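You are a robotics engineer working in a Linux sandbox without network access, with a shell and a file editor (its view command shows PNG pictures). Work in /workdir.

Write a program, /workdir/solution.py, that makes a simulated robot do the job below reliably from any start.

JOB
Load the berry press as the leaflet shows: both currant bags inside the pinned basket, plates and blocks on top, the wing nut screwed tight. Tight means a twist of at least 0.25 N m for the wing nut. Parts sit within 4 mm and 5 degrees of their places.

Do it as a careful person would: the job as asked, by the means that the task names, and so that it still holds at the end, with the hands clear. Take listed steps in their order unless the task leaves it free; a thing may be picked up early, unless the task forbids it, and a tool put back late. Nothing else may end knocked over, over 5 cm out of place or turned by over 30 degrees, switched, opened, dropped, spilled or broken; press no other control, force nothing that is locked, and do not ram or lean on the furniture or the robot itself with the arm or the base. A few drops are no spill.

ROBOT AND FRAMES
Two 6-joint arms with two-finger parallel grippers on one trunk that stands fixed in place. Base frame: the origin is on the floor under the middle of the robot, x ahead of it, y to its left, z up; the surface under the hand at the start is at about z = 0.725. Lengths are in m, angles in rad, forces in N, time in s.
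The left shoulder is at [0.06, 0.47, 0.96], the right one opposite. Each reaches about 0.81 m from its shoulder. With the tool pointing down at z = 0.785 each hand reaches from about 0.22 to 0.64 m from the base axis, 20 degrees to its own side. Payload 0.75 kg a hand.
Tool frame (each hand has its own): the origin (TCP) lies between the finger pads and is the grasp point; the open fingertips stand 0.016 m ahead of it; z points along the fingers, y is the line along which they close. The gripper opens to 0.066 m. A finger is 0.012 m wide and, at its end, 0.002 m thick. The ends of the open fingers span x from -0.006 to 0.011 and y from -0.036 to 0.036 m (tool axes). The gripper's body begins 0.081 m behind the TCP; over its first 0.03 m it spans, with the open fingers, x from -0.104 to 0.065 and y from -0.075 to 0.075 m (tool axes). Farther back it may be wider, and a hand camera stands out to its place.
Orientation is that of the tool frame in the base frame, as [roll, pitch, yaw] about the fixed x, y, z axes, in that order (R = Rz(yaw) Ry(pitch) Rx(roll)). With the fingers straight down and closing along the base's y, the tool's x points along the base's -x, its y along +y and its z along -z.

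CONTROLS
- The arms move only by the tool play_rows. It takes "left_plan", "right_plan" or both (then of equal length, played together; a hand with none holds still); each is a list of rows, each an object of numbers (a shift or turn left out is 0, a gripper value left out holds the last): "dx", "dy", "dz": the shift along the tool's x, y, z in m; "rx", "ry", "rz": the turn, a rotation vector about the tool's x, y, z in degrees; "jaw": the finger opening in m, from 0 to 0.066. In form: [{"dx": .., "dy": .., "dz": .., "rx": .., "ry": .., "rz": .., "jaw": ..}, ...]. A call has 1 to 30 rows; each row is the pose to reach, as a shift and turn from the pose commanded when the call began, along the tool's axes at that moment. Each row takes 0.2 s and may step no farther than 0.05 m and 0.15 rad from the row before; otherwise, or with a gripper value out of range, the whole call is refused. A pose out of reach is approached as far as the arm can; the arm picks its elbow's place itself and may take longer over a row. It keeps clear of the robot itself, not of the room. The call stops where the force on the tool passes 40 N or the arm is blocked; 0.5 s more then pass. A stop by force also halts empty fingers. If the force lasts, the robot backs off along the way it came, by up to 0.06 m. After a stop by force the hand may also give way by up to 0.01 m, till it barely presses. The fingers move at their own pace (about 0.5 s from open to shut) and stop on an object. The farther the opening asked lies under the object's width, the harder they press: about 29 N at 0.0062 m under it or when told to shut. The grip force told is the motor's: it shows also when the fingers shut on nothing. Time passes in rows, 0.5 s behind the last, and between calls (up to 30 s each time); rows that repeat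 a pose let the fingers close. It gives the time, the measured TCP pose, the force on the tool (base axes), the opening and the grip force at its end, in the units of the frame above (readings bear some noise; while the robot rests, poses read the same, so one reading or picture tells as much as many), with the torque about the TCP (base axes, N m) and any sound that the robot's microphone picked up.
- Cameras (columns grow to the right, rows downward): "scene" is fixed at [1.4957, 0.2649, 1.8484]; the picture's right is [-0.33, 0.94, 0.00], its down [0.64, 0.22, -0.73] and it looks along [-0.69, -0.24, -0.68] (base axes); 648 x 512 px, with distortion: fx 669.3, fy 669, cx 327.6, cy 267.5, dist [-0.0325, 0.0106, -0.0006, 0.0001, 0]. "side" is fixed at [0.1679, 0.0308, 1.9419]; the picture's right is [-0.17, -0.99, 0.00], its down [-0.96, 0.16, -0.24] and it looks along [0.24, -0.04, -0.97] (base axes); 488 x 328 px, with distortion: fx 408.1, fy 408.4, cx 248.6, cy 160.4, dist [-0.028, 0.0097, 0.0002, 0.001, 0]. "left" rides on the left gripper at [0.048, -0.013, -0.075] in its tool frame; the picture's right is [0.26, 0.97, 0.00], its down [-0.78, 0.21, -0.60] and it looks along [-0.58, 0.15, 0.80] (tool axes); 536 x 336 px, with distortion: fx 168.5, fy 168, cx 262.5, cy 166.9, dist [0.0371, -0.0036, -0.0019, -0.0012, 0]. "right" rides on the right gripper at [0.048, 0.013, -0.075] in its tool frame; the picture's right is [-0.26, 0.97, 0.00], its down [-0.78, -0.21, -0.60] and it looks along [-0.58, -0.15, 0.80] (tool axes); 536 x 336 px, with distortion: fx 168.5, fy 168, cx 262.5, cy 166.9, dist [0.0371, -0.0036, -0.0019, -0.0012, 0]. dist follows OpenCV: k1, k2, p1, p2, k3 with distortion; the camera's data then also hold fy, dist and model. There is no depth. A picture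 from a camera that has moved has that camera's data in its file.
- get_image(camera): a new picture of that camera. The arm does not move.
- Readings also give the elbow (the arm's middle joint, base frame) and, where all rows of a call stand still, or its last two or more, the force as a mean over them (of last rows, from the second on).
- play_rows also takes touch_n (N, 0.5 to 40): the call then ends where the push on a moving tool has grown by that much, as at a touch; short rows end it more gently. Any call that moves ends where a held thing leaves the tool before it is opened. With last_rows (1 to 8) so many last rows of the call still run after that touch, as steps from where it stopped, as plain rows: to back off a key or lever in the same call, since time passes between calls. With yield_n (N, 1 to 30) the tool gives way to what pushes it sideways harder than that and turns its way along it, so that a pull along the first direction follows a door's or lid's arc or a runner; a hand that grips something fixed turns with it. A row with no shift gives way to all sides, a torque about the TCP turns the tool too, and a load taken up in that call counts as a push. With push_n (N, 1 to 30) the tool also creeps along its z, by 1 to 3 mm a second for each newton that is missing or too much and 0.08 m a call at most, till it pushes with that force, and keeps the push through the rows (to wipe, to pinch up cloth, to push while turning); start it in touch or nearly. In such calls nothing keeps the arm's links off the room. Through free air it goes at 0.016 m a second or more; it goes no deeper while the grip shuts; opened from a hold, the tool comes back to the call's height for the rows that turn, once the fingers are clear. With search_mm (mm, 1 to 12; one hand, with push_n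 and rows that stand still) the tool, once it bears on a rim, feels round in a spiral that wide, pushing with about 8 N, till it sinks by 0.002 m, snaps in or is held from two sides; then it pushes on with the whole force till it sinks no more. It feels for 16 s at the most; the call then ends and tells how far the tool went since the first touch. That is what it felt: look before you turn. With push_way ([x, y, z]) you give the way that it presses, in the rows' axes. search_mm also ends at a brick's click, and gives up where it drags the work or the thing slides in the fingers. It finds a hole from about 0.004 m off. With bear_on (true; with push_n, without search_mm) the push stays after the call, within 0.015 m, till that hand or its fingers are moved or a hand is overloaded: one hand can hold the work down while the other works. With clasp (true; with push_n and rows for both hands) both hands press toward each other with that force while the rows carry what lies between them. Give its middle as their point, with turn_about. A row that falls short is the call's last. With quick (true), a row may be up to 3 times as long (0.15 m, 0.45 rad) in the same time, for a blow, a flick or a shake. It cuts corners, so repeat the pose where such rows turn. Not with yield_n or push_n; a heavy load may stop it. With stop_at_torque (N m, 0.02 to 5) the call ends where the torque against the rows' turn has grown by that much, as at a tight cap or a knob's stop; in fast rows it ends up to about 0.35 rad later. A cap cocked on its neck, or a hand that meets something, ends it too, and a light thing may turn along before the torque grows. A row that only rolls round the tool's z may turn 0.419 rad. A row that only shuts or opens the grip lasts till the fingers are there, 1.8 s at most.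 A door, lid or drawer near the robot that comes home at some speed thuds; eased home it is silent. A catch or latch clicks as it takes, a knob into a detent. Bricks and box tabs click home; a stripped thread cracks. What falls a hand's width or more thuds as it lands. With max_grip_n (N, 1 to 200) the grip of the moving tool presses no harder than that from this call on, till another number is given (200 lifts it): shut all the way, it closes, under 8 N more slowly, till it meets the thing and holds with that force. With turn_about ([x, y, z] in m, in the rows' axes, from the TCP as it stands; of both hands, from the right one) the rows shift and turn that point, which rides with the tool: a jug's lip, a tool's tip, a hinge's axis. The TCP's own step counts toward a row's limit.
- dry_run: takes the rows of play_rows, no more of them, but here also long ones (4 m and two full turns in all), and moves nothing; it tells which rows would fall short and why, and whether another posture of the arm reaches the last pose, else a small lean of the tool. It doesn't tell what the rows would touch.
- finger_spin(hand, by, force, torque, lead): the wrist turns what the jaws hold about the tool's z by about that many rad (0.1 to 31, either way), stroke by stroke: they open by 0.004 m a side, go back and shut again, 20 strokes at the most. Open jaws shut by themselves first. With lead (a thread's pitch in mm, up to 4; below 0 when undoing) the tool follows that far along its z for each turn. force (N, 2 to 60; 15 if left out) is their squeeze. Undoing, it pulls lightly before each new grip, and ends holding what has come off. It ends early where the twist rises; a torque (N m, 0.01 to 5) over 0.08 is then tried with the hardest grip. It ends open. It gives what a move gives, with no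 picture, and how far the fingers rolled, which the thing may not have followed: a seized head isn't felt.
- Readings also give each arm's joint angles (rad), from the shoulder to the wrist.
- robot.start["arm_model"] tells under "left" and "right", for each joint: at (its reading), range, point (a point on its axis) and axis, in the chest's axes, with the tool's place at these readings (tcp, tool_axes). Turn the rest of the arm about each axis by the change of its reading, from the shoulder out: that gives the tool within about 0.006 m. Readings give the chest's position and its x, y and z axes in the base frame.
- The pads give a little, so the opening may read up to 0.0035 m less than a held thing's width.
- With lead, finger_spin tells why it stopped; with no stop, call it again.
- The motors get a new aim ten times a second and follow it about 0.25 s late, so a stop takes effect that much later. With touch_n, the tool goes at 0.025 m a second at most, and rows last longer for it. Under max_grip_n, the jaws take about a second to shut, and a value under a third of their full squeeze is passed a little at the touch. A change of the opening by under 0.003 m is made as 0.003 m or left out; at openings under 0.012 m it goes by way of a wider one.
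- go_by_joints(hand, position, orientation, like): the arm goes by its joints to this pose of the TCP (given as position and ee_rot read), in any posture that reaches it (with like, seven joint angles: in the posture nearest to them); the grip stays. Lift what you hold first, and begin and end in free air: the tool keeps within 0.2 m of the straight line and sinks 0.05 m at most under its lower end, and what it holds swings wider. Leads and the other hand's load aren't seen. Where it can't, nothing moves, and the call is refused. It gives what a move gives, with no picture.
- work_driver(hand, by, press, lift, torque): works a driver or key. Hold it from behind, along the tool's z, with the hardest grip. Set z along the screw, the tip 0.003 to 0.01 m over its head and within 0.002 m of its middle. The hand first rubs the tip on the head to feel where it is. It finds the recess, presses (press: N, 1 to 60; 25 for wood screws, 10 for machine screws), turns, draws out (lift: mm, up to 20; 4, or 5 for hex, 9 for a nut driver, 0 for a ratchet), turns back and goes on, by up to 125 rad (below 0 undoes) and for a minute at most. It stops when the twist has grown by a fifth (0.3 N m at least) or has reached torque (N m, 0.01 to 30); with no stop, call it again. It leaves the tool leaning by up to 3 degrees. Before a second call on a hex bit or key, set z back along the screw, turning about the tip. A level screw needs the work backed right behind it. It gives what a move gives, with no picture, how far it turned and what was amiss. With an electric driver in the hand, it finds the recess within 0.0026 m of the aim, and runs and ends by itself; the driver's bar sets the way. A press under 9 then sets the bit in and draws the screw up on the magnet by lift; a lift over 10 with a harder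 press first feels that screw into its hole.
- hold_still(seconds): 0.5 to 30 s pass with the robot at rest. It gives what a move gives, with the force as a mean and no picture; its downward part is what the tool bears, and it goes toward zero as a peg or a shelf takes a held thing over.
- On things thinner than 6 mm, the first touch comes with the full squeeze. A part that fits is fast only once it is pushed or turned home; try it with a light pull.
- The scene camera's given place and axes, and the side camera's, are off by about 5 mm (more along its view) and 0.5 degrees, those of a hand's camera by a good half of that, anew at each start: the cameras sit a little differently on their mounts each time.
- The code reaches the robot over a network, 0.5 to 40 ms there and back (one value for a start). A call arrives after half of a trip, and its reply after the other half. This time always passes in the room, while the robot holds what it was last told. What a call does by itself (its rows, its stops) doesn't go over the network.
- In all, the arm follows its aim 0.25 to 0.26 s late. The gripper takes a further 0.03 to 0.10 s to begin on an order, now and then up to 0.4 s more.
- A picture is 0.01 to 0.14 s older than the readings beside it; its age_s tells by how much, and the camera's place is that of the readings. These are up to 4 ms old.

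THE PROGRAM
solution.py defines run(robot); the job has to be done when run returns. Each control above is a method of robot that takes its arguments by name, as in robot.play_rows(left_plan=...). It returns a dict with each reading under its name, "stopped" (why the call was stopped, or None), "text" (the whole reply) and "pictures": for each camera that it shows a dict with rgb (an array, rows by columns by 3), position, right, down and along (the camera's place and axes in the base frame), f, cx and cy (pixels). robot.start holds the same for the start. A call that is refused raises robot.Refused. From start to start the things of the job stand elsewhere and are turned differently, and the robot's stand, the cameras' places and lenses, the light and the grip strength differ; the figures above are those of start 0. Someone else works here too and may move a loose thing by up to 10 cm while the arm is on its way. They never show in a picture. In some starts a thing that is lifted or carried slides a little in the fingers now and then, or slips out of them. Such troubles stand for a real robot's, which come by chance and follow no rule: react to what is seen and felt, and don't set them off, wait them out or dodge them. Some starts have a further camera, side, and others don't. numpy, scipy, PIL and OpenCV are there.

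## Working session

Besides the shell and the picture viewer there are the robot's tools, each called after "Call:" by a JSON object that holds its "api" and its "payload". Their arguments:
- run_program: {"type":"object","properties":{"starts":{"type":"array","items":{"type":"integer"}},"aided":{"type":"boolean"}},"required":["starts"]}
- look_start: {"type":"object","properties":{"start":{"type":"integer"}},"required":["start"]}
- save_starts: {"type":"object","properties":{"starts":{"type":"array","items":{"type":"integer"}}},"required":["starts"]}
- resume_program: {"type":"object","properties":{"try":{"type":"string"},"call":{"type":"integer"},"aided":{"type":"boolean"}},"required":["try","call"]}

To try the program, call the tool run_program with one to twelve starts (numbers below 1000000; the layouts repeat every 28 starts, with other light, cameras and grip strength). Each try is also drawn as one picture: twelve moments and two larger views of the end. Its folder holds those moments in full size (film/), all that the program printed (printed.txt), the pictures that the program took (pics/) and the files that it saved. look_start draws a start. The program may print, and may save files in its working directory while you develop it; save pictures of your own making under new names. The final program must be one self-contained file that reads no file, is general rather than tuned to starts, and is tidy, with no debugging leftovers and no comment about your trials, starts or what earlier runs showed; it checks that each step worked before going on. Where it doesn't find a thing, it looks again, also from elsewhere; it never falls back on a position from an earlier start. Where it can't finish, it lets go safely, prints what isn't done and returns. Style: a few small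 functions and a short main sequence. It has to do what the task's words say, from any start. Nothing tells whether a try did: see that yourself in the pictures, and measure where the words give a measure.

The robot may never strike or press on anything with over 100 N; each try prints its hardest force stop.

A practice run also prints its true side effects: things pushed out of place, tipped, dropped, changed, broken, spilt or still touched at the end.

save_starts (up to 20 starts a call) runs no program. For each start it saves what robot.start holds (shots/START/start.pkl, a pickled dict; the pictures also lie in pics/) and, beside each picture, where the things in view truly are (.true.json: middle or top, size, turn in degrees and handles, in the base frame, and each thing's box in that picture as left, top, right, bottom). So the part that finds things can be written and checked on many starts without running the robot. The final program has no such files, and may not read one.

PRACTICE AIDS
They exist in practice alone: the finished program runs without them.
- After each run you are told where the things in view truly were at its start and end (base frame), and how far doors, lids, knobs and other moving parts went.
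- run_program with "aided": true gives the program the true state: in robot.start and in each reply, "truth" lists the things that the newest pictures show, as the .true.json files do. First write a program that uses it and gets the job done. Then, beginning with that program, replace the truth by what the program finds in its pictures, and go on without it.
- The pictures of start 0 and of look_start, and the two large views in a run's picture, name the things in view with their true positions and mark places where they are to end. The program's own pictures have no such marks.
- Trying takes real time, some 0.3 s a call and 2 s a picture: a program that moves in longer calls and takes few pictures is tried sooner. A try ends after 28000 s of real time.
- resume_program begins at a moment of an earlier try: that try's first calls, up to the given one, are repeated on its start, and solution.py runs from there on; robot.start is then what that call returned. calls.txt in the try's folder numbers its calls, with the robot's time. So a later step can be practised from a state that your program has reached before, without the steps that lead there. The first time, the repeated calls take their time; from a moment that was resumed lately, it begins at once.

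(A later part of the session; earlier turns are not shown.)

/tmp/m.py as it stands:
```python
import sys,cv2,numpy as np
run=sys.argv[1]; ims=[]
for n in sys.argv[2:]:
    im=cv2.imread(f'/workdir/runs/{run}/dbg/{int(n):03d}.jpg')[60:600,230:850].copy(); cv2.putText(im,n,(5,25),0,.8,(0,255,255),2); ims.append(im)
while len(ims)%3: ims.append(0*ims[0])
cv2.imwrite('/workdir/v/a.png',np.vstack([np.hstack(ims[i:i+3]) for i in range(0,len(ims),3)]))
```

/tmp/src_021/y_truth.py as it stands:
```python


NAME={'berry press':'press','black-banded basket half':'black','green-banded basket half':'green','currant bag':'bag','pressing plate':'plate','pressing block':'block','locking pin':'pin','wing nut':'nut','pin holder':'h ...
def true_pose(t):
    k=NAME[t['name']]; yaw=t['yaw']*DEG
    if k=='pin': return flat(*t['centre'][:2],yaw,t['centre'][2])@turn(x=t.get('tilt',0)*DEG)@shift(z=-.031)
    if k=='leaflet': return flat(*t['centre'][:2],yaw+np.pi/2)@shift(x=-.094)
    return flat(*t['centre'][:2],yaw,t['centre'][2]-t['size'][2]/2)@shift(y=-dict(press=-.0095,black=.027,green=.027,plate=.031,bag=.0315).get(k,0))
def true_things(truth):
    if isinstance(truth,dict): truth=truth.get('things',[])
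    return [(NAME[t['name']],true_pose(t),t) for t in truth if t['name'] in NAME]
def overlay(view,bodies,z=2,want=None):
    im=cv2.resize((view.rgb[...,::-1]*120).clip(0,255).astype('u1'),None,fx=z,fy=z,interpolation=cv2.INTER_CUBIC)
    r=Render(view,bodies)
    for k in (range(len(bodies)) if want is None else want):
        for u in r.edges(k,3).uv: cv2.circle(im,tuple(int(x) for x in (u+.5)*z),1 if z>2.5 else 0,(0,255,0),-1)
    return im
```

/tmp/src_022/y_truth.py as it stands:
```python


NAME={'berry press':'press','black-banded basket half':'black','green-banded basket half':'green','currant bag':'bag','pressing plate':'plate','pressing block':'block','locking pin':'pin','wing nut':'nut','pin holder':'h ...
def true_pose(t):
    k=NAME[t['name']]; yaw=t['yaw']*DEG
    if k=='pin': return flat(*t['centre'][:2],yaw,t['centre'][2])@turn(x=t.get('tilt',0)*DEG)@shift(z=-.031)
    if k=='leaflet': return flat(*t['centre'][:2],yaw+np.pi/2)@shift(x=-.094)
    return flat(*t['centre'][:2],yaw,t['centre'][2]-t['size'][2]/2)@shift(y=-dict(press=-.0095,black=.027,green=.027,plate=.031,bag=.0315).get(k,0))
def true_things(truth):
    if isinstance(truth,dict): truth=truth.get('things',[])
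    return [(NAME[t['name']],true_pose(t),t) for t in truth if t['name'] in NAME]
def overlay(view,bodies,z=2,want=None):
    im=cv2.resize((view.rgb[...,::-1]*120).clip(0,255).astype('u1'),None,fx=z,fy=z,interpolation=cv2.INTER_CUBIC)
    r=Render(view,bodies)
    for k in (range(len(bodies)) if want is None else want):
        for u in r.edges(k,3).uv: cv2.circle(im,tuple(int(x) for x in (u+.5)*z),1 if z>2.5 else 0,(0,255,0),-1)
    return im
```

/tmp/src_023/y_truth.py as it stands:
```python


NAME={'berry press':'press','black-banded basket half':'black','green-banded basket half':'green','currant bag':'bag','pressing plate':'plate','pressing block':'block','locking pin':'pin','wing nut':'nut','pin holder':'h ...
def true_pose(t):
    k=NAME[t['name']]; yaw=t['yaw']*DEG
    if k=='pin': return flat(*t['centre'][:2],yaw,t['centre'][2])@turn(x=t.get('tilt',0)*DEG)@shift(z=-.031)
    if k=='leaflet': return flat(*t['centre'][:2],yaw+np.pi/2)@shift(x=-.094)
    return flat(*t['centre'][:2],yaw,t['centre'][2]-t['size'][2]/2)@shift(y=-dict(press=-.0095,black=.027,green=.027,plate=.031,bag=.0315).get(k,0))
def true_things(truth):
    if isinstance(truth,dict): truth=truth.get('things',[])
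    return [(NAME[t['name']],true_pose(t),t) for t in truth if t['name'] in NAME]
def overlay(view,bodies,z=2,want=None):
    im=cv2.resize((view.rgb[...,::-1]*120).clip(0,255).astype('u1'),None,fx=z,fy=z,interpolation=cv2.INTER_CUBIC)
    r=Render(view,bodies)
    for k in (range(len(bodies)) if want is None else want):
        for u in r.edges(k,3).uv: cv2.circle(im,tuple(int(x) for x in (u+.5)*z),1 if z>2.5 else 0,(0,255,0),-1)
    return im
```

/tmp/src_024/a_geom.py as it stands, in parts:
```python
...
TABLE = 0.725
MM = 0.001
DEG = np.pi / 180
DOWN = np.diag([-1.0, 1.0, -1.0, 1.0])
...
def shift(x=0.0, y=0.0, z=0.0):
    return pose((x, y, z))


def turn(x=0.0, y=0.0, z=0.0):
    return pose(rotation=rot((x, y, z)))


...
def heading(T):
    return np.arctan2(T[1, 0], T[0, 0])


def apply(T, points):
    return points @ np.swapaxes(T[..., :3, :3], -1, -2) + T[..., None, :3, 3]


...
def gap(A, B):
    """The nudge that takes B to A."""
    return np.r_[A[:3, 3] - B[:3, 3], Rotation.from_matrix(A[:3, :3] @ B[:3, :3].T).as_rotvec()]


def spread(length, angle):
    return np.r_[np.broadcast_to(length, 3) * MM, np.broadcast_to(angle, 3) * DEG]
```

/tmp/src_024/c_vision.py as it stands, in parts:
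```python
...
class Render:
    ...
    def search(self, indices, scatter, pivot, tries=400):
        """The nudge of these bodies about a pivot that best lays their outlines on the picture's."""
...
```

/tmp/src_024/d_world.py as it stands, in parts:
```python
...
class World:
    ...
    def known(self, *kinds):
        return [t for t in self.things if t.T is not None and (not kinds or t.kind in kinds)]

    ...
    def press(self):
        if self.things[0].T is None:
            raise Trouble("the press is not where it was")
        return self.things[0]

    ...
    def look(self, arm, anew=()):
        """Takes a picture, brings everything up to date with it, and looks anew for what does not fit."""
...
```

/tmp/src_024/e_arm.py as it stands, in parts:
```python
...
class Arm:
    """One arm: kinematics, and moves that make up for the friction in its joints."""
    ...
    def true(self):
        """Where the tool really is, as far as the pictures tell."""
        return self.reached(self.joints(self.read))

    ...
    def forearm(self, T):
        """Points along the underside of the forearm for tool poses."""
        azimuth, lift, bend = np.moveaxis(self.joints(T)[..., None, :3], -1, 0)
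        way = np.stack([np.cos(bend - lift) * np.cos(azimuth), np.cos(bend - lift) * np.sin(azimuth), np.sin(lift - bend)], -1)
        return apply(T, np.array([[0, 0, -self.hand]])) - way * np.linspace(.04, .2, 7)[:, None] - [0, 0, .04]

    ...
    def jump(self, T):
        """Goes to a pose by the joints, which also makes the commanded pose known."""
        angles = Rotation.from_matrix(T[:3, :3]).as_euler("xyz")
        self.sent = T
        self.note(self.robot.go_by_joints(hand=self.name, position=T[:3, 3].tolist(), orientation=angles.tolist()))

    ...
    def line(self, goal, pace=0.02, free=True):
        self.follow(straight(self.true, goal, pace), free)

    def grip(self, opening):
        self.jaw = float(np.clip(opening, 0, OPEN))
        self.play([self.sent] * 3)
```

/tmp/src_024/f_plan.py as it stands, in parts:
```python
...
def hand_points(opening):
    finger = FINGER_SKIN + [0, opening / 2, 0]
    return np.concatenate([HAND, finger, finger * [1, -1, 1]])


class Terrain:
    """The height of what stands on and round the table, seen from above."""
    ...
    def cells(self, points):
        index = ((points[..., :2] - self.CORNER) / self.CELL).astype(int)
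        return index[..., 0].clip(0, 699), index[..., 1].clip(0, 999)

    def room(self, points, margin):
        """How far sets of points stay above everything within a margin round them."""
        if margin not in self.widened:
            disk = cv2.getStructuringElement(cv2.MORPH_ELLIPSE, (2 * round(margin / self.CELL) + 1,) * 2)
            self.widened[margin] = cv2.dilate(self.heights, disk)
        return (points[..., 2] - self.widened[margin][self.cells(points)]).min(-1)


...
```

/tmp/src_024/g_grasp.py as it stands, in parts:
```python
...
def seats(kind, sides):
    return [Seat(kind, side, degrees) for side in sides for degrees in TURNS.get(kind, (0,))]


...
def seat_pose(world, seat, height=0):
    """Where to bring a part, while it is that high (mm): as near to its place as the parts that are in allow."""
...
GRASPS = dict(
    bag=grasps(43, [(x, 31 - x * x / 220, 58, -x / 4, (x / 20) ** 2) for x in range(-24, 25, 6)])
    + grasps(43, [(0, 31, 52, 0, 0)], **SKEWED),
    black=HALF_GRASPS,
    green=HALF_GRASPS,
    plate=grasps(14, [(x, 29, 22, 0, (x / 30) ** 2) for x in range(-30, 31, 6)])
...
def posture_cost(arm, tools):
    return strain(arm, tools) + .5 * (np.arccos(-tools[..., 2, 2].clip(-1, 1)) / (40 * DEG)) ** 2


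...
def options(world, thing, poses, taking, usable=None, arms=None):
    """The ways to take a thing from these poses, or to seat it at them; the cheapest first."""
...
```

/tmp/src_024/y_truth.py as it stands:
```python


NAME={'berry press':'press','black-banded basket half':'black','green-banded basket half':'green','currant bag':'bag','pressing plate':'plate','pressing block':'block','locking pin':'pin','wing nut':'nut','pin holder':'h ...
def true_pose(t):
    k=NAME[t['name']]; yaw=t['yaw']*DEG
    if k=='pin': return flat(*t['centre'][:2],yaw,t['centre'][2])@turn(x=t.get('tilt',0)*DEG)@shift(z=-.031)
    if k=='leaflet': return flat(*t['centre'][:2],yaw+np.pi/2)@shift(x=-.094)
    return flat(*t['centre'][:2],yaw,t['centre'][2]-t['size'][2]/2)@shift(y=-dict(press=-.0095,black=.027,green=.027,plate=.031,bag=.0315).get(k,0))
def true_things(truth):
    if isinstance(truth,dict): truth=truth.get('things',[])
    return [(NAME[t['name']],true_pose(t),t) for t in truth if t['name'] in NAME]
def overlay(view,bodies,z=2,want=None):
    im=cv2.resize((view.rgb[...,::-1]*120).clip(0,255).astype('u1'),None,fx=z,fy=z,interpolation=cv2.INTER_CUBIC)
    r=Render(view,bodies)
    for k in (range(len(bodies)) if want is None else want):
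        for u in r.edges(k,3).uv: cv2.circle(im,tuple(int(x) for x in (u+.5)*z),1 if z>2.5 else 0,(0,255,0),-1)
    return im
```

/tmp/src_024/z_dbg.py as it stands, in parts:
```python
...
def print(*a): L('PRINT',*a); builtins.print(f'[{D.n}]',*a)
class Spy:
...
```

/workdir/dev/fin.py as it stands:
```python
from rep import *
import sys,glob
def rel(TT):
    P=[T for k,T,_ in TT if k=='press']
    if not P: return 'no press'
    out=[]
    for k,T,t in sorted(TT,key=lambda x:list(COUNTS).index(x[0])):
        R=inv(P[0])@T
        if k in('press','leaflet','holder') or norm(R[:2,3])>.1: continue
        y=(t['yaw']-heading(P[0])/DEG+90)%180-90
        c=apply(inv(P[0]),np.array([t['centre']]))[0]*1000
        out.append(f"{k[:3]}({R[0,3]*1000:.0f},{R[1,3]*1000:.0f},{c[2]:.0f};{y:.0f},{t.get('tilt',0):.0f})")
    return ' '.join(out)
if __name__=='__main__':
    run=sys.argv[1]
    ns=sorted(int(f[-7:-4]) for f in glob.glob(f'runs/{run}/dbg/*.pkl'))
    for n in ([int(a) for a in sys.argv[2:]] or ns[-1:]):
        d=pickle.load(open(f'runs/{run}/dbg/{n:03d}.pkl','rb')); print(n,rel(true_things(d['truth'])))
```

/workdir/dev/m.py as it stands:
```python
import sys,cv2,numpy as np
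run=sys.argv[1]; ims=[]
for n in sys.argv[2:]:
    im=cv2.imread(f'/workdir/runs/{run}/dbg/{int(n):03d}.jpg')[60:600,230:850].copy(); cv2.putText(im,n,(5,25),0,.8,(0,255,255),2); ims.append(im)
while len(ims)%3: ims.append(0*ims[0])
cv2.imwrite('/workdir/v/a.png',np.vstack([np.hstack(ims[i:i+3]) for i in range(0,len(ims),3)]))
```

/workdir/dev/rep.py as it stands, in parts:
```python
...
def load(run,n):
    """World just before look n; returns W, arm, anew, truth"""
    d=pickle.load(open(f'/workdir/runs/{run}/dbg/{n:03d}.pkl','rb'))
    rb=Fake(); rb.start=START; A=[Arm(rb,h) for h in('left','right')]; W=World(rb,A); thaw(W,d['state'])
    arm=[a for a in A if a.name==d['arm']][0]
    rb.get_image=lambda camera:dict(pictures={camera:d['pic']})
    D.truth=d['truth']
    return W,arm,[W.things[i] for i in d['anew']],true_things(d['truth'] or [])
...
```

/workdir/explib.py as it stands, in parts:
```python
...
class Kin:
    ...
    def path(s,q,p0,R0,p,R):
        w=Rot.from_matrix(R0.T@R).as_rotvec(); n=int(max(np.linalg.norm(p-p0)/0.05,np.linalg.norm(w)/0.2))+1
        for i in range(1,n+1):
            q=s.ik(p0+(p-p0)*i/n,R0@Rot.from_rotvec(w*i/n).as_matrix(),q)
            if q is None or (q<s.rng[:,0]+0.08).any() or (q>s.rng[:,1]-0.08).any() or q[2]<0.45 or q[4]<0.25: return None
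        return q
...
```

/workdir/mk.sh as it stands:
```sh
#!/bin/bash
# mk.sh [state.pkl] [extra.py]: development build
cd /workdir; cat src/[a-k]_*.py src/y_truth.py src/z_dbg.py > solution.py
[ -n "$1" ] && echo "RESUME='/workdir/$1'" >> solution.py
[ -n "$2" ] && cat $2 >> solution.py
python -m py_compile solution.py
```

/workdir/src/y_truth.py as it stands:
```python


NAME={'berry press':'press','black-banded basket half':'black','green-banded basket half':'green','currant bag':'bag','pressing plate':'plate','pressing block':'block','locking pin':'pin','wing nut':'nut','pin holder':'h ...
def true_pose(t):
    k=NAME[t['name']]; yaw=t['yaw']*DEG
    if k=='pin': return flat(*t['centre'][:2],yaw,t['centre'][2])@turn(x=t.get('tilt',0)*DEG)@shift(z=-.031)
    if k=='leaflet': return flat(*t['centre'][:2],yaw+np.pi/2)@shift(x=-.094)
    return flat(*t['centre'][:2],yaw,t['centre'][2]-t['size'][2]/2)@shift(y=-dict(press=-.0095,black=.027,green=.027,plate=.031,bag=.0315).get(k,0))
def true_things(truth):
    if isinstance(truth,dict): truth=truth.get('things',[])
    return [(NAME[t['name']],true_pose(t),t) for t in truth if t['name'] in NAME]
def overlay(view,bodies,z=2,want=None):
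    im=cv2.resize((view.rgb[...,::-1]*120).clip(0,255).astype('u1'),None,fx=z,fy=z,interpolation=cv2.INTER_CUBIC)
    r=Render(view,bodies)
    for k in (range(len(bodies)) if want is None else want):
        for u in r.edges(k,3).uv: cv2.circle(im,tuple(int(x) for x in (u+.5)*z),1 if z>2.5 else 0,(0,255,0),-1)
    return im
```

```bash
cd /workdir && cat > /tmp/x1.py <<'E'
def run(robot):
    robot=Spy(robot); arm=Arm(robot,'left')
    F=lambda:np.array(arm.reply['left_wrist_force']).round(0)
    for x,y,lean in((.30,.47,0),(.30,.47,30),(.53,.47,0)):
        R=turn(y=-lean*DEG)@DOWN
        arm.jaw=.032; arm.jump(shift(x,y,TABLE+.15)@R); arm.line(shift(x,y,TABLE+.04)@R)
        builtins.print('at',x,y,lean,F())
        for h in range(28,0,-3):
            try:
                arm.line(shift(x,y,TABLE+h*MM)@R,free=False); z=(arm.read[2,3]-TABLE)*1e3; f=F()
                arm.grip(.014); f1=F(); z1=(arm.read[2,3]-TABLE)*1e3
                arm.grip(.032); builtins.print(h,f'{z:.1f} {z1:.1f} {(arm.read[2,3]-TABLE)*1e3:.1f}',f,f1,F())
            except Trouble as t: builtins.print(h,f'{z:.1f}',f,str(t)[30:110]); break
        arm.line(shift(x,y,TABLE+.15)@R,free=False)
E
./mk.sh "" /tmp/x1.py
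```

```text
(no output)
```

Call:
{"api": "run_program", "payload": {"starts": [148], "aided": true}}

```text
start 148: the program ran to its end; ended at 101 s after 73 calls; force stops 3, the hardest at 43 N; side effects: none; picture: runs/025_start148/film.png
truly, at the start (base frame, m): berry press middle [0.516, -0.039, 0.812], turned -92.0 degrees; black-banded basket half middle [0.579, 0.175, 0.775], turned -90.0 degrees; green-banded basket half middle [0.418, 0.195, 0.775], turned -87.0 degrees; currant bag middle [0.619, -0.214, 0.761], turned -144.0 degrees; pressing plate middle [0.533, -0.441, 0.742], turned 169.0 degrees; pressing block middle [0.402, -0.216, 0.737], turned 15.0 degrees; locking pin middle [0.312, 0.369, 0.733], turned 161.0 degrees; currant bag middle [0.38, -0.4, 0.761], turned -143.0 degrees; pressing plate middle [0.494, -0.308, 0.742], turned -70.0 degrees; pressing block middle [0.341, -0.138, 0.737], turned -174.0 degrees; locking pin middle [0.635, 0.326, 0.733], turned 1.0 degrees; wing nut middle [0.662, 0.436, 0.745], turned 46.0 degrees; pin holder middle [0.44, 0.335, 0.742], turned 0.0 degrees
truly, at the end (base frame, m): berry press middle [0.516, -0.039, 0.812], turned -92.0 degrees; black-banded basket half middle [0.579, 0.175, 0.775], turned -90.0 degrees; green-banded basket half middle [0.418, 0.195, 0.775], turned -87.0 degrees; currant bag middle [0.619, -0.214, 0.761], turned -144.0 degrees; pressing plate middle [0.533, -0.441, 0.742], turned 169.0 degrees; pressing block middle [0.402, -0.216, 0.737], turned 15.0 degrees; locking pin middle [0.312, 0.369, 0.733], turned 161.0 degrees; currant bag middle [0.38, -0.4, 0.761], turned -143.0 degrees; pressing plate middle [0.494, -0.308, 0.742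], turned -70.0 degrees; pressing block middle [0.341, -0.138, 0.737], turned -174.0 degrees; locking pin middle [0.635, 0.326, 0.733], turned 1.0 degrees; wing nut middle [0.662, 0.436, 0.745], turned 46.0 degrees; pin holder middle [0.44, 0.335, 0.742], turned 0.0 degrees; blackcurrant bottle middle [0.89, 0.5, 0.855], turned -100.0 degrees
at 0.3 0.47 0 [ 2. -1.  5.]
28 28.4 28.0 27.8 [3. 0. 4.] [3. 1. 5.] [3. 1. 3.]
25 26.2 26.2 26.1 [-5.  0.  5.] [-5.  0.  4.] [-6.  1.  4.]
22 22.4 22.3 22.2 [ 3. -2.  5.] [ 3. -0.  3.] [ 2. -0.  3.]
19 20.0 19.7 19.7 [-6. -0.  5.] [-6.  0.  4.] [-2.  1.  4.]
16 16.6 16.0 16.1 [ 1. -0.  4.] [ 4. -1.  4.] [-1.  0.  0.]
13 15.6 [-12.  -3.  19.] ped in row 1 (left hand): the force on the tool passed its limit at 41 N (the re
at 0.3 0.47 30 [-4. -1.  7.]
28 29.1 29.0 28.9 [-3.  2.  8.] [-3.  1.  8.] [-3. -0.  4.]
25 26.6 26.0 26.1 [4. 0. 6.] [ 4. -1.  6.] [ 1. -1.  1.]
22 22.6 22.2 22.2 [ 2. -2.  4.] [4. 0. 4.] [1. 1. 3.]
19 20.7 20.9 20.6 [-6. -2. 13.] [-9.  5. 13.] [-9. -2. 17.]
16 20.3 [-12.  -3.  34.] ped in row 1 (left hand): the force on the tool passed its limit at 43 N (the re
at 0.53 0.47 0 [ 0. -1.  4.]
28 26.8 26.4 24.8 [3. 0. 3.] [ 3. -0.  3.] [-6.  0.  3.]
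25 24.5 24.3 24.1 [-0.  0.  3.] [-2.  0.  2.] [1. 0. 3.]
22 21.5 21.7 21.8 [-10.  -0.   4.] [-8.  1.  4.] [-7.  0.  3.]
19 18.6 16.5 16.2 [2. 0. 3.] [-3. -0.  2.] [2. 1. 3.]
16 16.5 16.2 16.4 [-5. -0.  4.] [-5.  0.  3.] [-11.  -1.   5.]
13 16.2 15.8 15.9 [ 0. -2.  7.] [-3.  2.  9.] [-4. -4. 10.]
10 15.7 15.8 16.1 [ 4. -4. 18.] [-2.  1. 16.] [ 3. -4.  3.]
7 15.6 15.4 15.5 [-19.  -3.  20.] [-19.   2.  20.] [-20.  -2.  21.]
4 15.5 15.1 15.3 [-18.  -3.  26.] [-18.   2.  25.] [-20.  -3.  25.]
1 15.2 [-20.  -3.  28.] ped in row 1 (left hand): the force on the tool passed its limit at 40 N (the re
```

```bash
cd /workdir && grep -n ">> take\|>> drag\|PRINT\|STOP" runs/024_start144/log.txt | cut -c1-170 | head -30; python dev/m.py 024_start144 188 187; cp v/a.png v/b.png; grep -n ">> take\|>> drag\|PRINT\|STOP\|SOUND" runs/024_start147/log.txt | cut -c1-170; ./lg 024_start147 74 88 | cut -c1-200;  python dev/m.py 024_start147 80 81 82 83 84 85
```

```text
20:>> take c36 green left cost 0.2 seat None contact [ 0. 61. 86.] toolz [0.0, 0.0, -1.0] spare 0.016 rough False
33:>> drag c56 (array([390.,   0.]), array([ 548.49, -109.29]))
34:>> take c56 press right cost 0.0 seat None contact [-58.96  78.28  43.  ] toolz [0.14, 0.1, -0.98] spare 0.016 rough False
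47:>> drag c80 (array([390.,   0.]), array([489.78, -80.74]))
48:>> take c80 press right cost 0.0 seat None contact [-55.3   80.91  43.  ] toolz [0.14, 0.1, -0.98] spare 0.016 rough False
61:>> drag c104 (array([390.,   0.]), array([467.33, -61.19]))
62:>> take c104 press left cost 0.0 seat None contact [-64.51  73.77  43.  ] toolz [0.0, 0.0, -1.0] spare 0.016 rough False
78:>> take c132 bag right cost 1.4 seat (1, 0) contact [-18.    29.53  58.  ] toolz [0.42, 0.03, -0.91] spare 0.016 rough False
95:>> take c159 bag right cost 2.8 seat None contact [ 0. 31. 58.] toolz [0.26, 0.0, -0.97] spare 0.016 rough False
110:>> take c186 bag right cost 1.7 seat (0, 0) contact [18.   29.53 58.  ] toolz [-0.34, 0.03, -0.94] spare 0.016 rough False
128:>> take c215 black left cost 0.5 seat (0, 0) contact [-15.99  58.87  86.  ] toolz [0.33, 0.09, -0.94] spare 0.016 rough False
130:PRINT Trying again: the black is not where it was
140:>> take c229 black left cost 0.8 seat (0, 0) contact [-15.99  58.87  86.  ] toolz [0.48, 0.13, -0.87] spare 0.016 rough False
162:>> take c266 green left cost 0.0 seat (1, 0) contact [ 0. 61. 86.] toolz [0.0, 0.0, -1.0] spare 0.016 rough False
182:>> take c299 pin left cost 1.3 seat (1, 280) contact [ 0.  0. 52.] toolz [-0.0, -0.8, -0.6] spare 0.016 rough False
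204:>> take c336 pin left cost 1.9 seat (0, 180) contact [ 0.  0. 52.] toolz [-0.0, -0.91, -0.42] spare 0.016 rough False
227:>> take c374 plate right cost 0.7 seat (0, 0) contact [12. 29. 22.] toolz [-0.34, 0.0, -0.94] spare 0.016 rough False
249:>> take c412 plate right cost 0.7 seat (1, 0) contact [-18.  29.  22.] toolz [0.26, 0.0, -0.97] spare 0.016 rough False
269:>> take c445 block right cost 0.7 seat (0, 0) contact [  0. -24.  17.] toolz [0.0, 0.09, -1.0] spare 0.016 rough False
287:PRINT Trying again: no way to bring the block to its place
296:PRINT Trying again: no way to bring the block to its place
305:PRINT Trying again: no way to bring the block to its place
314:PRINT Trying again: no way to bring the block to its place
323:PRINT Trying again: no way to bring the block to its place
332:PRINT Trying again: no way to bring the block to its place
341:PRINT Trying again: no way to bring the block to its place
350:PRINT Not done: no way to bring the block to its place. Still to go in: block, nut. Nut tight: False.
19:>> drag c33 (array([390.,   0.]), array([457.05, -19.16]))
20:>> take c33 press left cost 0.0 seat None contact [-96.53  16.91  43.  ] toolz [0.0, 0.0, -1.0] spare 0.016 rough False
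37:>> take c64 bag right cost 1.4 seat (0, 0) contact [-18.    29.53  58.  ] toolz [0.42, 0.03, -0.91] spare 0.016 rough False
42:STOP play_rows stopped in row 10 (right hand): the held thing left the tool; the commanded pose is now the measured one
43:PRINT Trying again: the right arm was stopped: stopped in row 10 (right hand): the held thing left the tool; the commanded pose is now the measured one
55:>> take c88 bag right cost 1.4 seat (1, 0) contact [18.   29.53 58.  ] toolz [-0.42, 0.03, -0.91] spare 0.016 rough False
72:>> take c115 bag right cost 1.6 seat (0, 0) contact [-18.    29.53  58.  ] toolz [0.5, 0.04, -0.87] spare 0.016 rough False
77:STOP play_rows stopped in row 10 (right hand): the held thing left the tool; the commanded pose is now the measured one
78:PRINT Trying again: the right arm was stopped: stopped in row 10 (right hand): the held thing left the tool; the commanded pose is now the measured one
88:>> take c135 bag right cost 1.7 seat (0, 0) contact [-18.    29.53  58.  ] toolz [0.34, 0.03, -0.94] spare 0.016 rough False
107:>> take c165 black left cost 0.0 seat (0, 0) contact [ 0. 61. 86.] toolz [0.0, 0.0, -1.0] spare 0.016 rough False
128:>> take c201 green left cost 0.4 seat (1, 0) contact [15.99 58.87 86.  ] toolz [-0.25, 0.07, -0.97] spare 0.016 rough False
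133:STOP play_rows stopped in row 11 (left hand): the held thing left the tool; the commanded pose is now the measured one
134:PRINT Trying again: the left arm was stopped: stopped in row 11 (left hand): the held thing left the tool; the commanded pose is now the measured one
208:PRINT Not done: the green is not to be found. Still to go in: green, pin, pin, plate, plate, block, block, nut. Nut tight: False.
 74 l [397 70 131] w8.1 *bla:.32 hand (1.7 1.3 -0.6 -0.3 0.2 -2.9) goal (-1.6 -0.4 0.5 -0.3 0.3 -0.3)
 75 l [398 69 131] w8.1 *bla:.35 hand (1.7 1.3 -0.6 -0.3 0.2 -2.9) goal (-1.1 -1.3 0.6 -0.3 0.3 -0.3)
>> let_go c190 
 76 l [396 68 178] w30.1
>> install c193 
>> correction c193 
 77 l [388 17 249] w66.0
 78 l [405 38 243] w66.0
 seat black 0 .23 est(-1.1 -1.3 34.0 -0.7 0.3 -0.0) true(-1.3 1.5 34.5 0.0 0.0 -0.0) tilt 0
 79 l [314 187 264] w66.0
>> take c201 green left cost 0.4 seat (1, 0) contact [15.99 58.87 86. ] toolz [-0.25, 0.07, -0.97] spare 0.016 rough False
 80 l [332 195 144] w23.6
 81 l [335 195 114] w23.6
 82 l [333 196 120] w8.3 *gre:.50 hand (0.3 -0.1 -2.2 0.6 0.2 -0.8)
>> lower c209 
STOP play_rows stopped in row 11 (left hand): the held thing left the tool; the commanded pose is now the measured one
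PRINT Trying again: the left arm was stopped: stopped in row 11 (left hand): the held thing left the tool; the commanded pose is now the measured one
>> recover c211 
>> let_go c211 
>> install c213 
>> correction c213 
 83 l [390 17 255] w65.9
 84 l [405 40 249] w65.9
 seat black 0 .23 est(-1.0 -1.2 34.1 -0.5 0.2 -0.1) true(-1.3 1.5 34.5 0.0 0.0 -0.0) tilt 0
 85 l [362 158 205] w65.9
 86 l [450 304 211] w65.9
 87 l [406 234 211] w65.9
 88 l [360 160 202] w65.9
```

View /workdir/v/b.png

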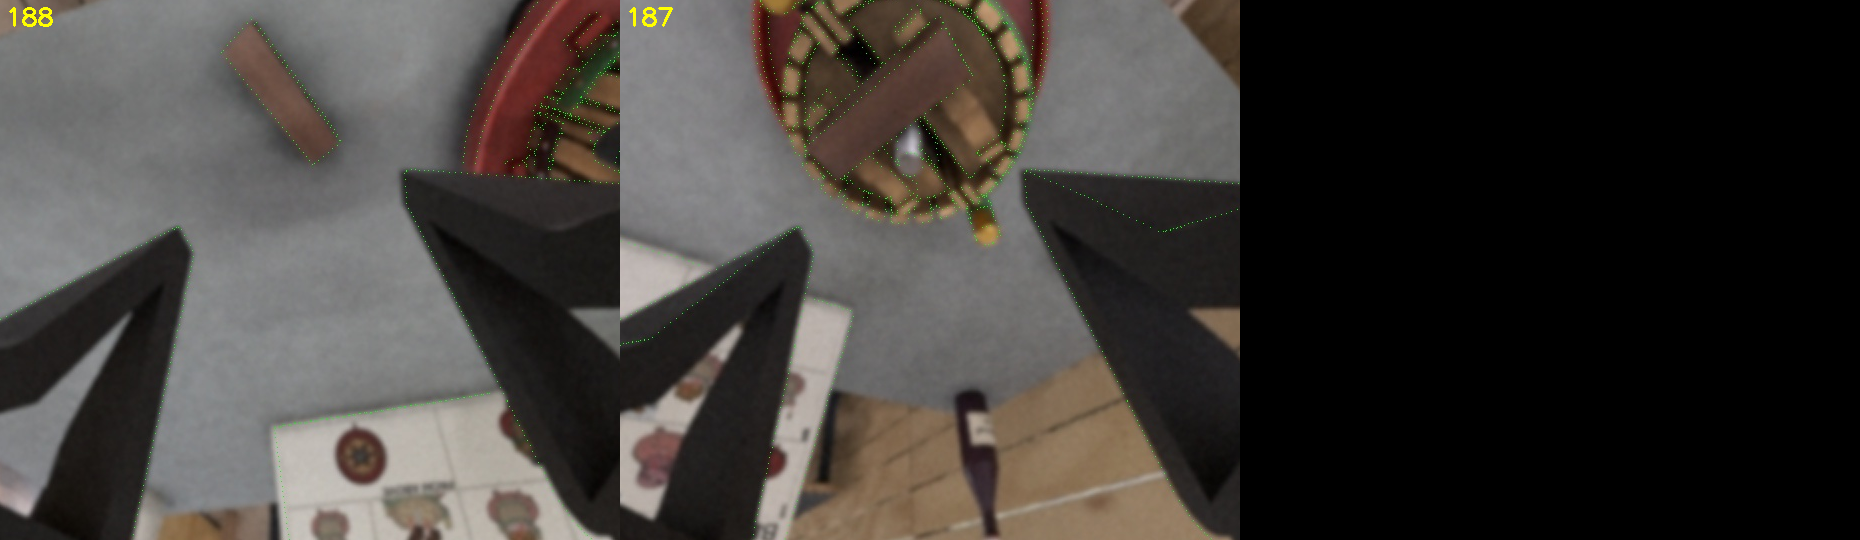

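View /workdir/v/a.png

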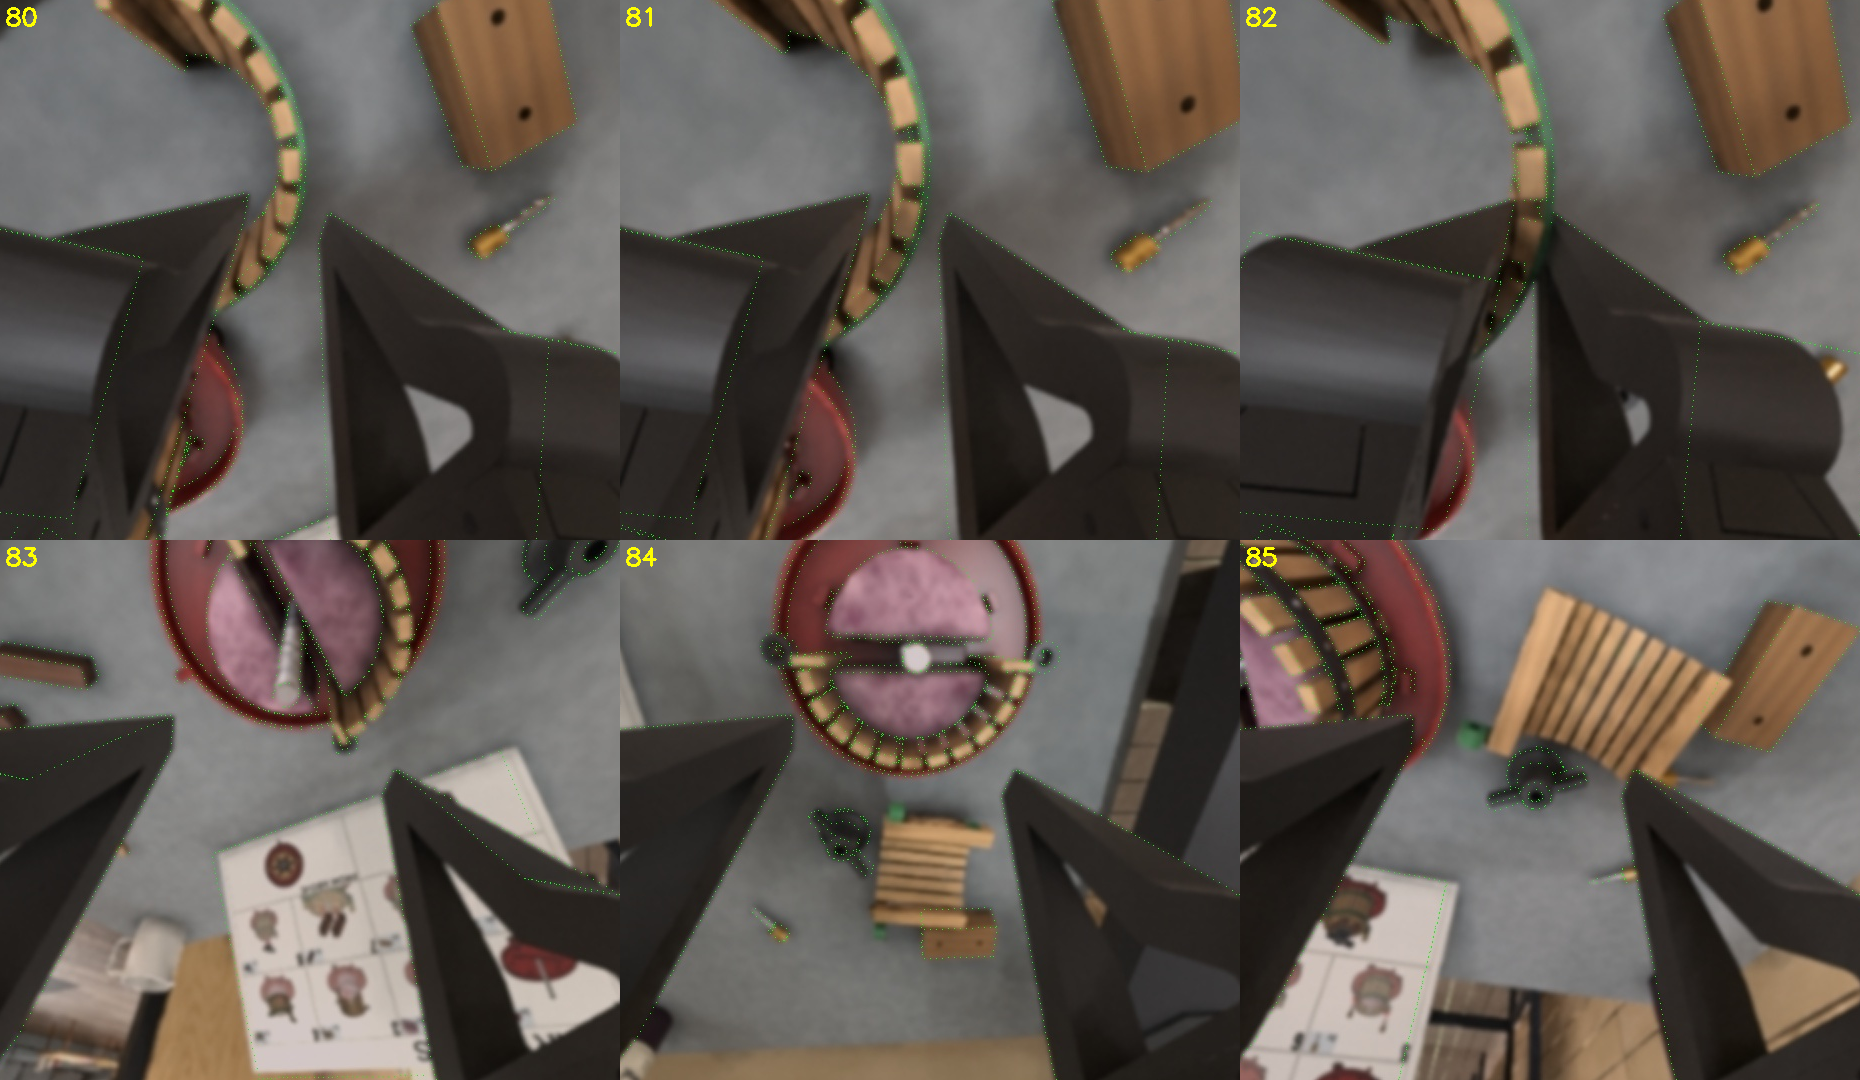

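```bash
cd /workdir && cat > dev/slips.py <<'E'
from rep import *
import re
for run in sorted(glob.glob('/workdir/runs/'+sys.argv[1])):
    if not os.path.exists(run+'/log.txt'): continue
    name=os.path.basename(run); n=0
    for l in open(run+'/log.txt'):
        if l.startswith('>> take'): kind=l.split()[3]; tk=l; k=0
        if m:=re.match(r' *(\d+) c\d+',l): n=int(m[1]); last=l
        if l.startswith('STOP') and 'left the tool' in l and kind!='press':
            W,arm,_,T0=load(name,n); W2,_,_,T1=load(name,n+1)
            t=arm.load or min(W.known(kind),key=lambda t:norm(t.middle-arm.true[:3,3]))
            h=[x for x in W2.hints if x.kind==kind and x.weight==2]
            a=min([tt for k,T,tt in T0 if k==kind],key=lambda tt:norm(tt['centre']-t.middle))
            others=[tt['centre'] for k,T,tt in T0 if k==kind and tt is not a]
            b=[tt for k,T,tt in T1 if k==kind and all(norm(np.array(tt['centre'])-o)>.005 for o in others)]
            print(name[-3:],kind,n,re.search(r'row \d+',l)[0],'held',a['centre'],a.get('tilt'),'hint',h and h[-1].spot[:2].round(3),'then',[(x['centre'],x.get('tilt'),x['yaw']) for x in b], 'w',re.search(r'w[\d.]+',last)[0])
E
./py dev/slips.py '02[1234]_*'; sed -n 108,116p runs/024_start147/calls.txt | head -0; ./lg 024_start150 70 110 | cut -c1-170
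```

```text
116 pin 114 row 10 held [0.317, 0.273, 0.759] 90 hint [0.33 0.26] then [([0.12, 0.325, 0.008], 90, -114.0)] w w14.4
119 plate 115 row 3 held [0.221, -0.207, 0.742] 0 hint [ 0.22 -0.21] then [([0.221, -0.208, 0.742], 0, 86.0)] w w34.0
119 plate 119 row 3 held [0.221, -0.208, 0.742] 0 hint [ 0.22 -0.21] then [([0.221, -0.208, 0.742], 0, 86.0)] w w34.0
132 pin 84 row 5 held [0.603, 0.169, 0.733] 90 hint [0.58 0.16] then [([0.61, 0.153, 0.733], 90, -79.0)] w w32.0
146 bag 60 row 5 held [0.52, -0.289, 0.761] 0 hint [ 0.52 -0.27] then [([0.522, -0.29, 0.761], 0, 109.0)] w w58.9
147 bag 29 row 10 held [0.543, -0.298, 0.783] 1 hint [ 0.51 -0.15] then [([0.522, -0.213, 0.761], 0, -74.0)] w w42.6
147 bag 48 row 10 held [0.423, -0.279, 0.789] 0 hint [ 0.42 -0.28] then [([0.427, -0.288, 0.761], 0, 84.0)] w w43.0
147 green 82 row 11 held [0.301, 0.183, 0.801] 1 hint [0.35 0.16] then [([0.382, 0.211, 0.762], 90, -98.0)] w w8.3
150 pin 103 row 5 held [0.572, 0.401, 0.733] 90 hint [0.58 0.43] then [([0.575, 0.402, 0.733], 90, 161.0)] w w31.8
 70 l [497 257 149] w24.1
 71 l [496 256 117] w24.1
 72 l [493 258 120] w8.3 *gre:.35 hand (-0.5 2.7 -0.1 -1.4 -0.5 -0.5)
>> lower c176 
 73 l [374 65 238] w8.3 *gre:.32 hand (-0.5 2.7 -0.1 -1.4 -0.5 -0.5) goal (-2.5 3.5 108.6 0.2 0.1 -0.1)
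 74 l [377 62 210] w8.3 *gre:.32 hand (-0.5 2.7 -0.1 -1.4 -0.5 -0.5) goal (-0.4 0.7 80.5 0.3 0.2 0.0)
 75 l [376 62 191] w8.3 *gre:.29 hand (-0.5 2.7 -0.1 -1.4 -0.5 -0.5) goal (-0.2 0.3 61.5 -0.0 0.0 0.0)
 76 l [376 62 169] w8.3 *gre:.30 hand (-0.5 2.7 -0.1 -1.4 -0.5 -0.5) goal (-0.4 0.2 39.6 -0.1 0.0 -0.1)
 77 l [375 63 147] w8.3 *gre:.31 hand (-0.5 2.7 -0.1 -1.4 -0.5 -0.5) goal (-1.3 0.5 17.7 -0.2 0.1 -0.0)
 78 l [376 63 139] w8.4 *gre:.38 hand (-0.5 2.7 -0.1 -1.4 -0.5 -0.5) goal (0.3 -0.5 11.4 -0.7 -0.8 -0.6)
 79 l [376 63 139] w8.4 *gre:.36 hand (-0.5 2.7 -0.1 -1.4 -0.5 -0.5) goal (0.4 -0.6 11.0 -0.8 -0.7 -0.7)
 80 l [376 63 138] w8.4 *gre:.35 hand (-0.5 2.7 -0.1 -1.4 -0.5 -0.5) goal (1.0 -1.0 10.6 -0.8 -0.8 -0.8)
PRINT Trying again: the green does not go down into its place
>> recover c194 
>> lower c194 
 81 l [452 173 126] w8.1 *gre:.45 hand (-1.2 2.3 1.6 -1.2 -0.6 -2.0) goal (-0.3 -0.1 28.3 -0.0 -0.0 1.4)
 82 l [455 172 105] w8.3 *gre:.43 hand (-1.2 2.3 1.6 -1.2 -0.6 -2.0) goal (1.5 -1.2 7.5 -0.3 -0.5 -0.0)
 83 l [456 171 105] w8.3 *gre:.43 hand (-1.2 2.3 1.6 -1.2 -0.6 -2.0) goal (3.3 -2.7 7.3 -0.5 -0.8 -0.1)
 84 l [457 171 105] w8.1 *gre:.42 hand (-1.2 2.3 1.6 -1.2 -0.6 -2.0) goal (4.8 -2.2 7.5 -0.6 -0.9 -0.1)
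>> let_go c204 
>> install c206 
>> correction c206 
 85 l [392 16 250] w65.9
 86 l [407 38 246] w65.9
 seat black 0 .51 est(-1.5 0.3 33.7 0.1 0.1 0.5) true(-1.3 1.9 34.5 0.0 0.0 -0.0) tilt 0
 87 l [452 146 268] w65.9
>> take c213 green left cost 0.2 seat (1, 0) contact [-15.99 58.87 86. ] toolz [0.0, 0.0, -1.0] spare 0.016 rough False
 88 l [434 175 148] w23.7
 89 l [434 176 116] w23.7
 90 l [431 176 122] w7.8 *gre:.48 hand (0.7 0.5 -0.6 -0.1 -0.3 -1.3)
>> lower c222 
 91 l [355 55 239] w7.8 *gre:.38 hand (0.7 0.5 -0.6 -0.1 -0.3 -1.3) goal (-2.4 4.8 108.7 0.2 0.1 -0.1)
 92 l [357 49 212] w7.8 *gre:.37 hand (0.7 0.5 -0.6 -0.1 -0.3 -1.3) goal (0.0 -0.6 82.0 0.0 0.0 -0.3)
 93 l [357 50 192] w7.8 *gre:.36 hand (0.7 0.5 -0.6 -0.1 -0.3 -1.3) goal (0.1 -0.3 62.2 0.1 0.1 -0.0)
 94 l [356 50 167] w7.8 *gre:.35 hand (0.7 0.5 -0.6 -0.1 -0.3 -1.3) goal (-0.6 0.4 36.7 0.0 0.1 -0.1)
 95 l [356 51 146] w7.8 *gre:.35 hand (0.7 0.5 -0.6 -0.1 -0.3 -1.3) goal (-1.0 0.8 16.4 -0.3 -0.1 -0.1)
 96 l [356 51 130] w7.8 *gre:.36 hand (0.7 0.5 -0.6 -0.1 -0.3 -1.3) goal (-0.7 0.2 0.7 -0.3 -0.3 -0.2)
 97 l [357 49 131] w7.8 *gre:.37 hand (0.7 0.5 -0.6 -0.1 -0.3 -1.3) goal (-0.4 -0.2 0.7 0.1 0.0 -0.1)
>> let_go c236 
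 98 l [357 49 179] w29.8
>> install c239 
>> correction c239 
 99 l [391 15 251] w65.8
100 l [408 37 248] w65.8
 seat green 1 .14 est(0.5 -0.3 33.5 0.3 -0.0 -179.8) true(0.6 -1.7 34.5 -0.0 -0.0 -180.0) tilt 0
101 l [587 421 165] w65.8
>> take c248 pin left cost 1.3 seat (0, 260) contact [ 0. 0. 52.] toolz [-0.0, -0.8, -0.6] spare 0.016 rough False
102 l [583 432 66] w31.8
103 l [582 433 33] w31.8
STOP play_rows stopped in row 5 (left hand): the held thing left the tool; the commanded pose is now the measured one
PRINT Trying again: the left arm was stopped: stopped in row 5 (left hand): the held thing left the tool; the commanded pose is now the measured one
>> recover c256 
>> let_go c256 
>> install c258 
>> correction c258 
104 r [385 -25 249] w65.9
105 r [390 -4 252] w65.9
 seat green 1 .20 est(0.8 -0.1 33.4 0.5 -0.1 -179.6) true(0.6 -1.7 34.5 -0.0 -0.0 -180.0) tilt 0
106 l [592 433 200] w65.9
107 l [527 327 168] w65.9
>> take c268 pin left cost 1.5 seat (0, 260) contact [ 0. 0. 52.] toolz [-0.0, -0.75, -0.66] spare 0.016 rough False
108 l [520 315 63] w32.1
109 l [520 316 31] w32.1
110 l [522 317 39] w14.6 *pin:.26 hand (0.8 -0.0 1.0 0.5 0.8 -0.0)
>> gauge_pin c276 
```

```bash
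cd /workdir && ./lg 024_start144 172 188 | cut -c1-170; cat > dev/t_x.py <<'E'
from rep import *
W,arm,anew,TT=load('024_start144',188); W.look(arm,anew)
t=[t for t in W.known('block') if t not in W.placed.values()][0]
print(W.placed.keys(),W.press.T[:2,3],heading(W.press.T)/DEG)
free=seats('block',[1]); poses=[seat_pose(W,s) for s in free]
picks=options(W,t,[t.T],True); places=options(W,t,poses,False)
print(len(picks),len(places))
terr=Terrain(W,[t])
for T in poses:
  print(inv(W.press.T)@T)
  for a in W.arms:
    g=[g for g in GRASPS['block'] if not g.rough]; tools=T@np.array([x.tool for x in g])
    c=posture_cost(a,tools); ok=c<np.inf
    if ok.any():
        pts=apply(tools[ok],hand_points(.027)); print(a.name,ok.sum(),'forearm',terr.room(a.forearm(tools[ok]),.035).max(),'room',terr.room(pts,.0015).max())
        k=terr.room(pts,.0015).argmax(); p=pts[k]; r=p[:,2]-terr.widened[.0015][terr.cells(p)]; print(apply(inv(W.press.T),p[r.argsort()[:3]])*1e3,r.min())
for k,x in W.placed.items(): print(k,gap(inv(W.press.T)@x.T,np.eye(4))/spread(1,1))
E
./py dev/t_x.py; ./py dev/fin.py 024_start144
```

```text
172 r [365 -3 139] w13.0 *pla:.19 hand (1.8 -1.0 -2.1 1.0 2.2 0.1) goal (0.3 -1.0 1.5 -0.1 -0.1 -0.1)
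>> let_go c434 
173 r [364 -5 186] w19.0
>> install c437 
>> correction c437 
174 r [407 -29 248] w66.0
175 r [389 -7 246] w66.0
 seat plate 0 .63 est(-1.1 1.1 106.5 -1.0 0.1 0.4) true(-1.5 1.5 106.5 0.0 0.0 -0.0) tilt 0
 seat plate 1 .75 est(-2.4 1.0 107.1 0.8 1.0 -179.9) true(-2.9 0.2 106.5 0.0 0.0 180.0) tilt 0
176 r [ 475 -335 165] w66.0
>> take c445 block right cost 0.7 seat (0, 0) contact [ 0. -24. 17.] toolz [0.0, 0.09, -1.0] spare 0.016 rough False
177 r [ 472 -317 79] w38.0
178 r [ 471 -316 48] w38.0
179 r [ 471 -315 54] w21.0 *blo:.47 hand (-0.6 -1.1 -2.0 0.3 -0.2 0.3)
>> lower c454 
180 r [367 -16 198] w21.0 *blo:.32 hand (-0.6 -1.1 -2.0 0.3 -0.2 0.3) goal (-3.7 -8.9 37.7 -0.1 -0.1 0.1)
181 r [370 -10 180] w21.0 *blo:.27 hand (-0.6 -1.1 -2.0 0.3 -0.2 0.3) goal (-0.7 -3.2 20.1 -0.2 0.2 0.3)
182 r [372 -7 171] w21.0 *blo:.31 hand (-0.6 -1.1 -2.0 0.3 -0.2 0.3) goal (0.9 -0.0 11.1 0.1 -0.1 0.3)
183 r [371 -7 160] w21.0 *blo:.24 hand (-0.6 -1.1 -2.0 0.3 -0.2 0.3) goal (0.6 0.3 -0.3 0.1 -0.1 0.6)
184 r [371 -7 160] w21.0 *blo:.24 hand (-0.6 -1.1 -2.0 0.3 -0.2 0.3) goal (0.2 0.3 -0.3 0.0 -0.1 0.2)
>> let_go c464 
185 r [370 -6 209] w43.0
>> install c467 
>> correction c467 
186 r [405 -29 247] w66.0
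187 r [387 -6 250] w66.0
 seat block 0 .61 est(19.0 -0.7 134.3 -0.5 0.5 -2.1) true(19.4 -1.4 134.5 0.0 0.0 -2.0) tilt 0
188 r [ 349 -196 168] w66.0
PRINT Trying again: no way to bring the block to its place
>> recover c474 
>> let_go c474 
>> install c476 
>> correction c476 
dict_keys([('bag', 1), ('bag', 0), ('black', 0), ('green', 1), ('pin', 1), ('pin', 0), ('plate', 0), ('plate', 1), ('block', 0)]) [0.4 0. ] -110.42450389299457
474 172
[[ 1.    0.04 -0.   -0.02]
 [-0.04  1.   -0.   -0.  ]
 [ 0.    0.    1.    0.13]
 [ 0.    0.    0.    1.  ]]
left 236 forearm 0.32797595218028586 room 0.01500521122320031
[[ -7.   -24.14 154.26]
 [-39.14 -22.96 154.18]
 [ -8.68 -21.55 155.45]] 0.01500521122320031
right 64 forearm 0.23832477718863831 room 0.013030110791168115
[[ -7.02 -24.66 152.28]
 [-39.15 -23.48 152.2 ]
 [ -8.7  -22.31 153.89]] 0.013030110791168115
[[-1.   -0.04 -0.   -0.02]
 [ 0.04 -1.   -0.   -0.  ]
 [-0.   -0.    1.    0.13]
 [ 0.    0.    0.    1.  ]]
left 236 forearm 0.32797595218028586 room 0.01500521122320031
[[ -7.   -24.14 154.26]
 [-39.14 -22.96 154.18]
 [ -8.68 -21.55 155.45]] 0.01500521122320031
right 64 forearm 0.23832477718863831 room 0.013030110791168115
[[ -7.02 -24.66 152.28]
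 [-39.15 -23.48 152.2 ]
 [ -8.7  -22.31 153.89]] 0.013030110791168115
('bag', 1) [  -0.17   -1.2    32.99    0.57   -0.8  -179.6 ]
('bag', 0) [ 0.76  2.17 35.04  1.66 -0.16  0.23]
('black', 0) [-0.81  1.2  33.37  0.43 -0.07 -0.32]
('green', 1) [ -1.07   0.21  33.7   -0.16   0.36 179.97]
('pin', 1) [-79.68   1.16  91.46   1.68  -0.26 100.21]
('pin', 0) [ 77.49   0.6   92.43  -2.74  -0.39 179.75]
('plate', 0) [ -0.6    1.29 106.46  -1.13  -0.1    0.5 ]
('plate', 1) [ -2.63   1.18 106.43  -0.97  -1.98 179.71]
('block', 0) [ 18.96  -0.65 134.28  -0.5    0.53  -2.07]
209 bla(-0,2,85;0,0) gre(-1,-1,85;0,0) bag(1,2,70;1,0) bag(0,-1,70;0,0) pla(-1,2,123;0,0) pla(-3,0,123;0,0) blo(19,-1,146;-2,0) pin(76,0,123;-2,0) pin(-78,0,123;-78,0)
```

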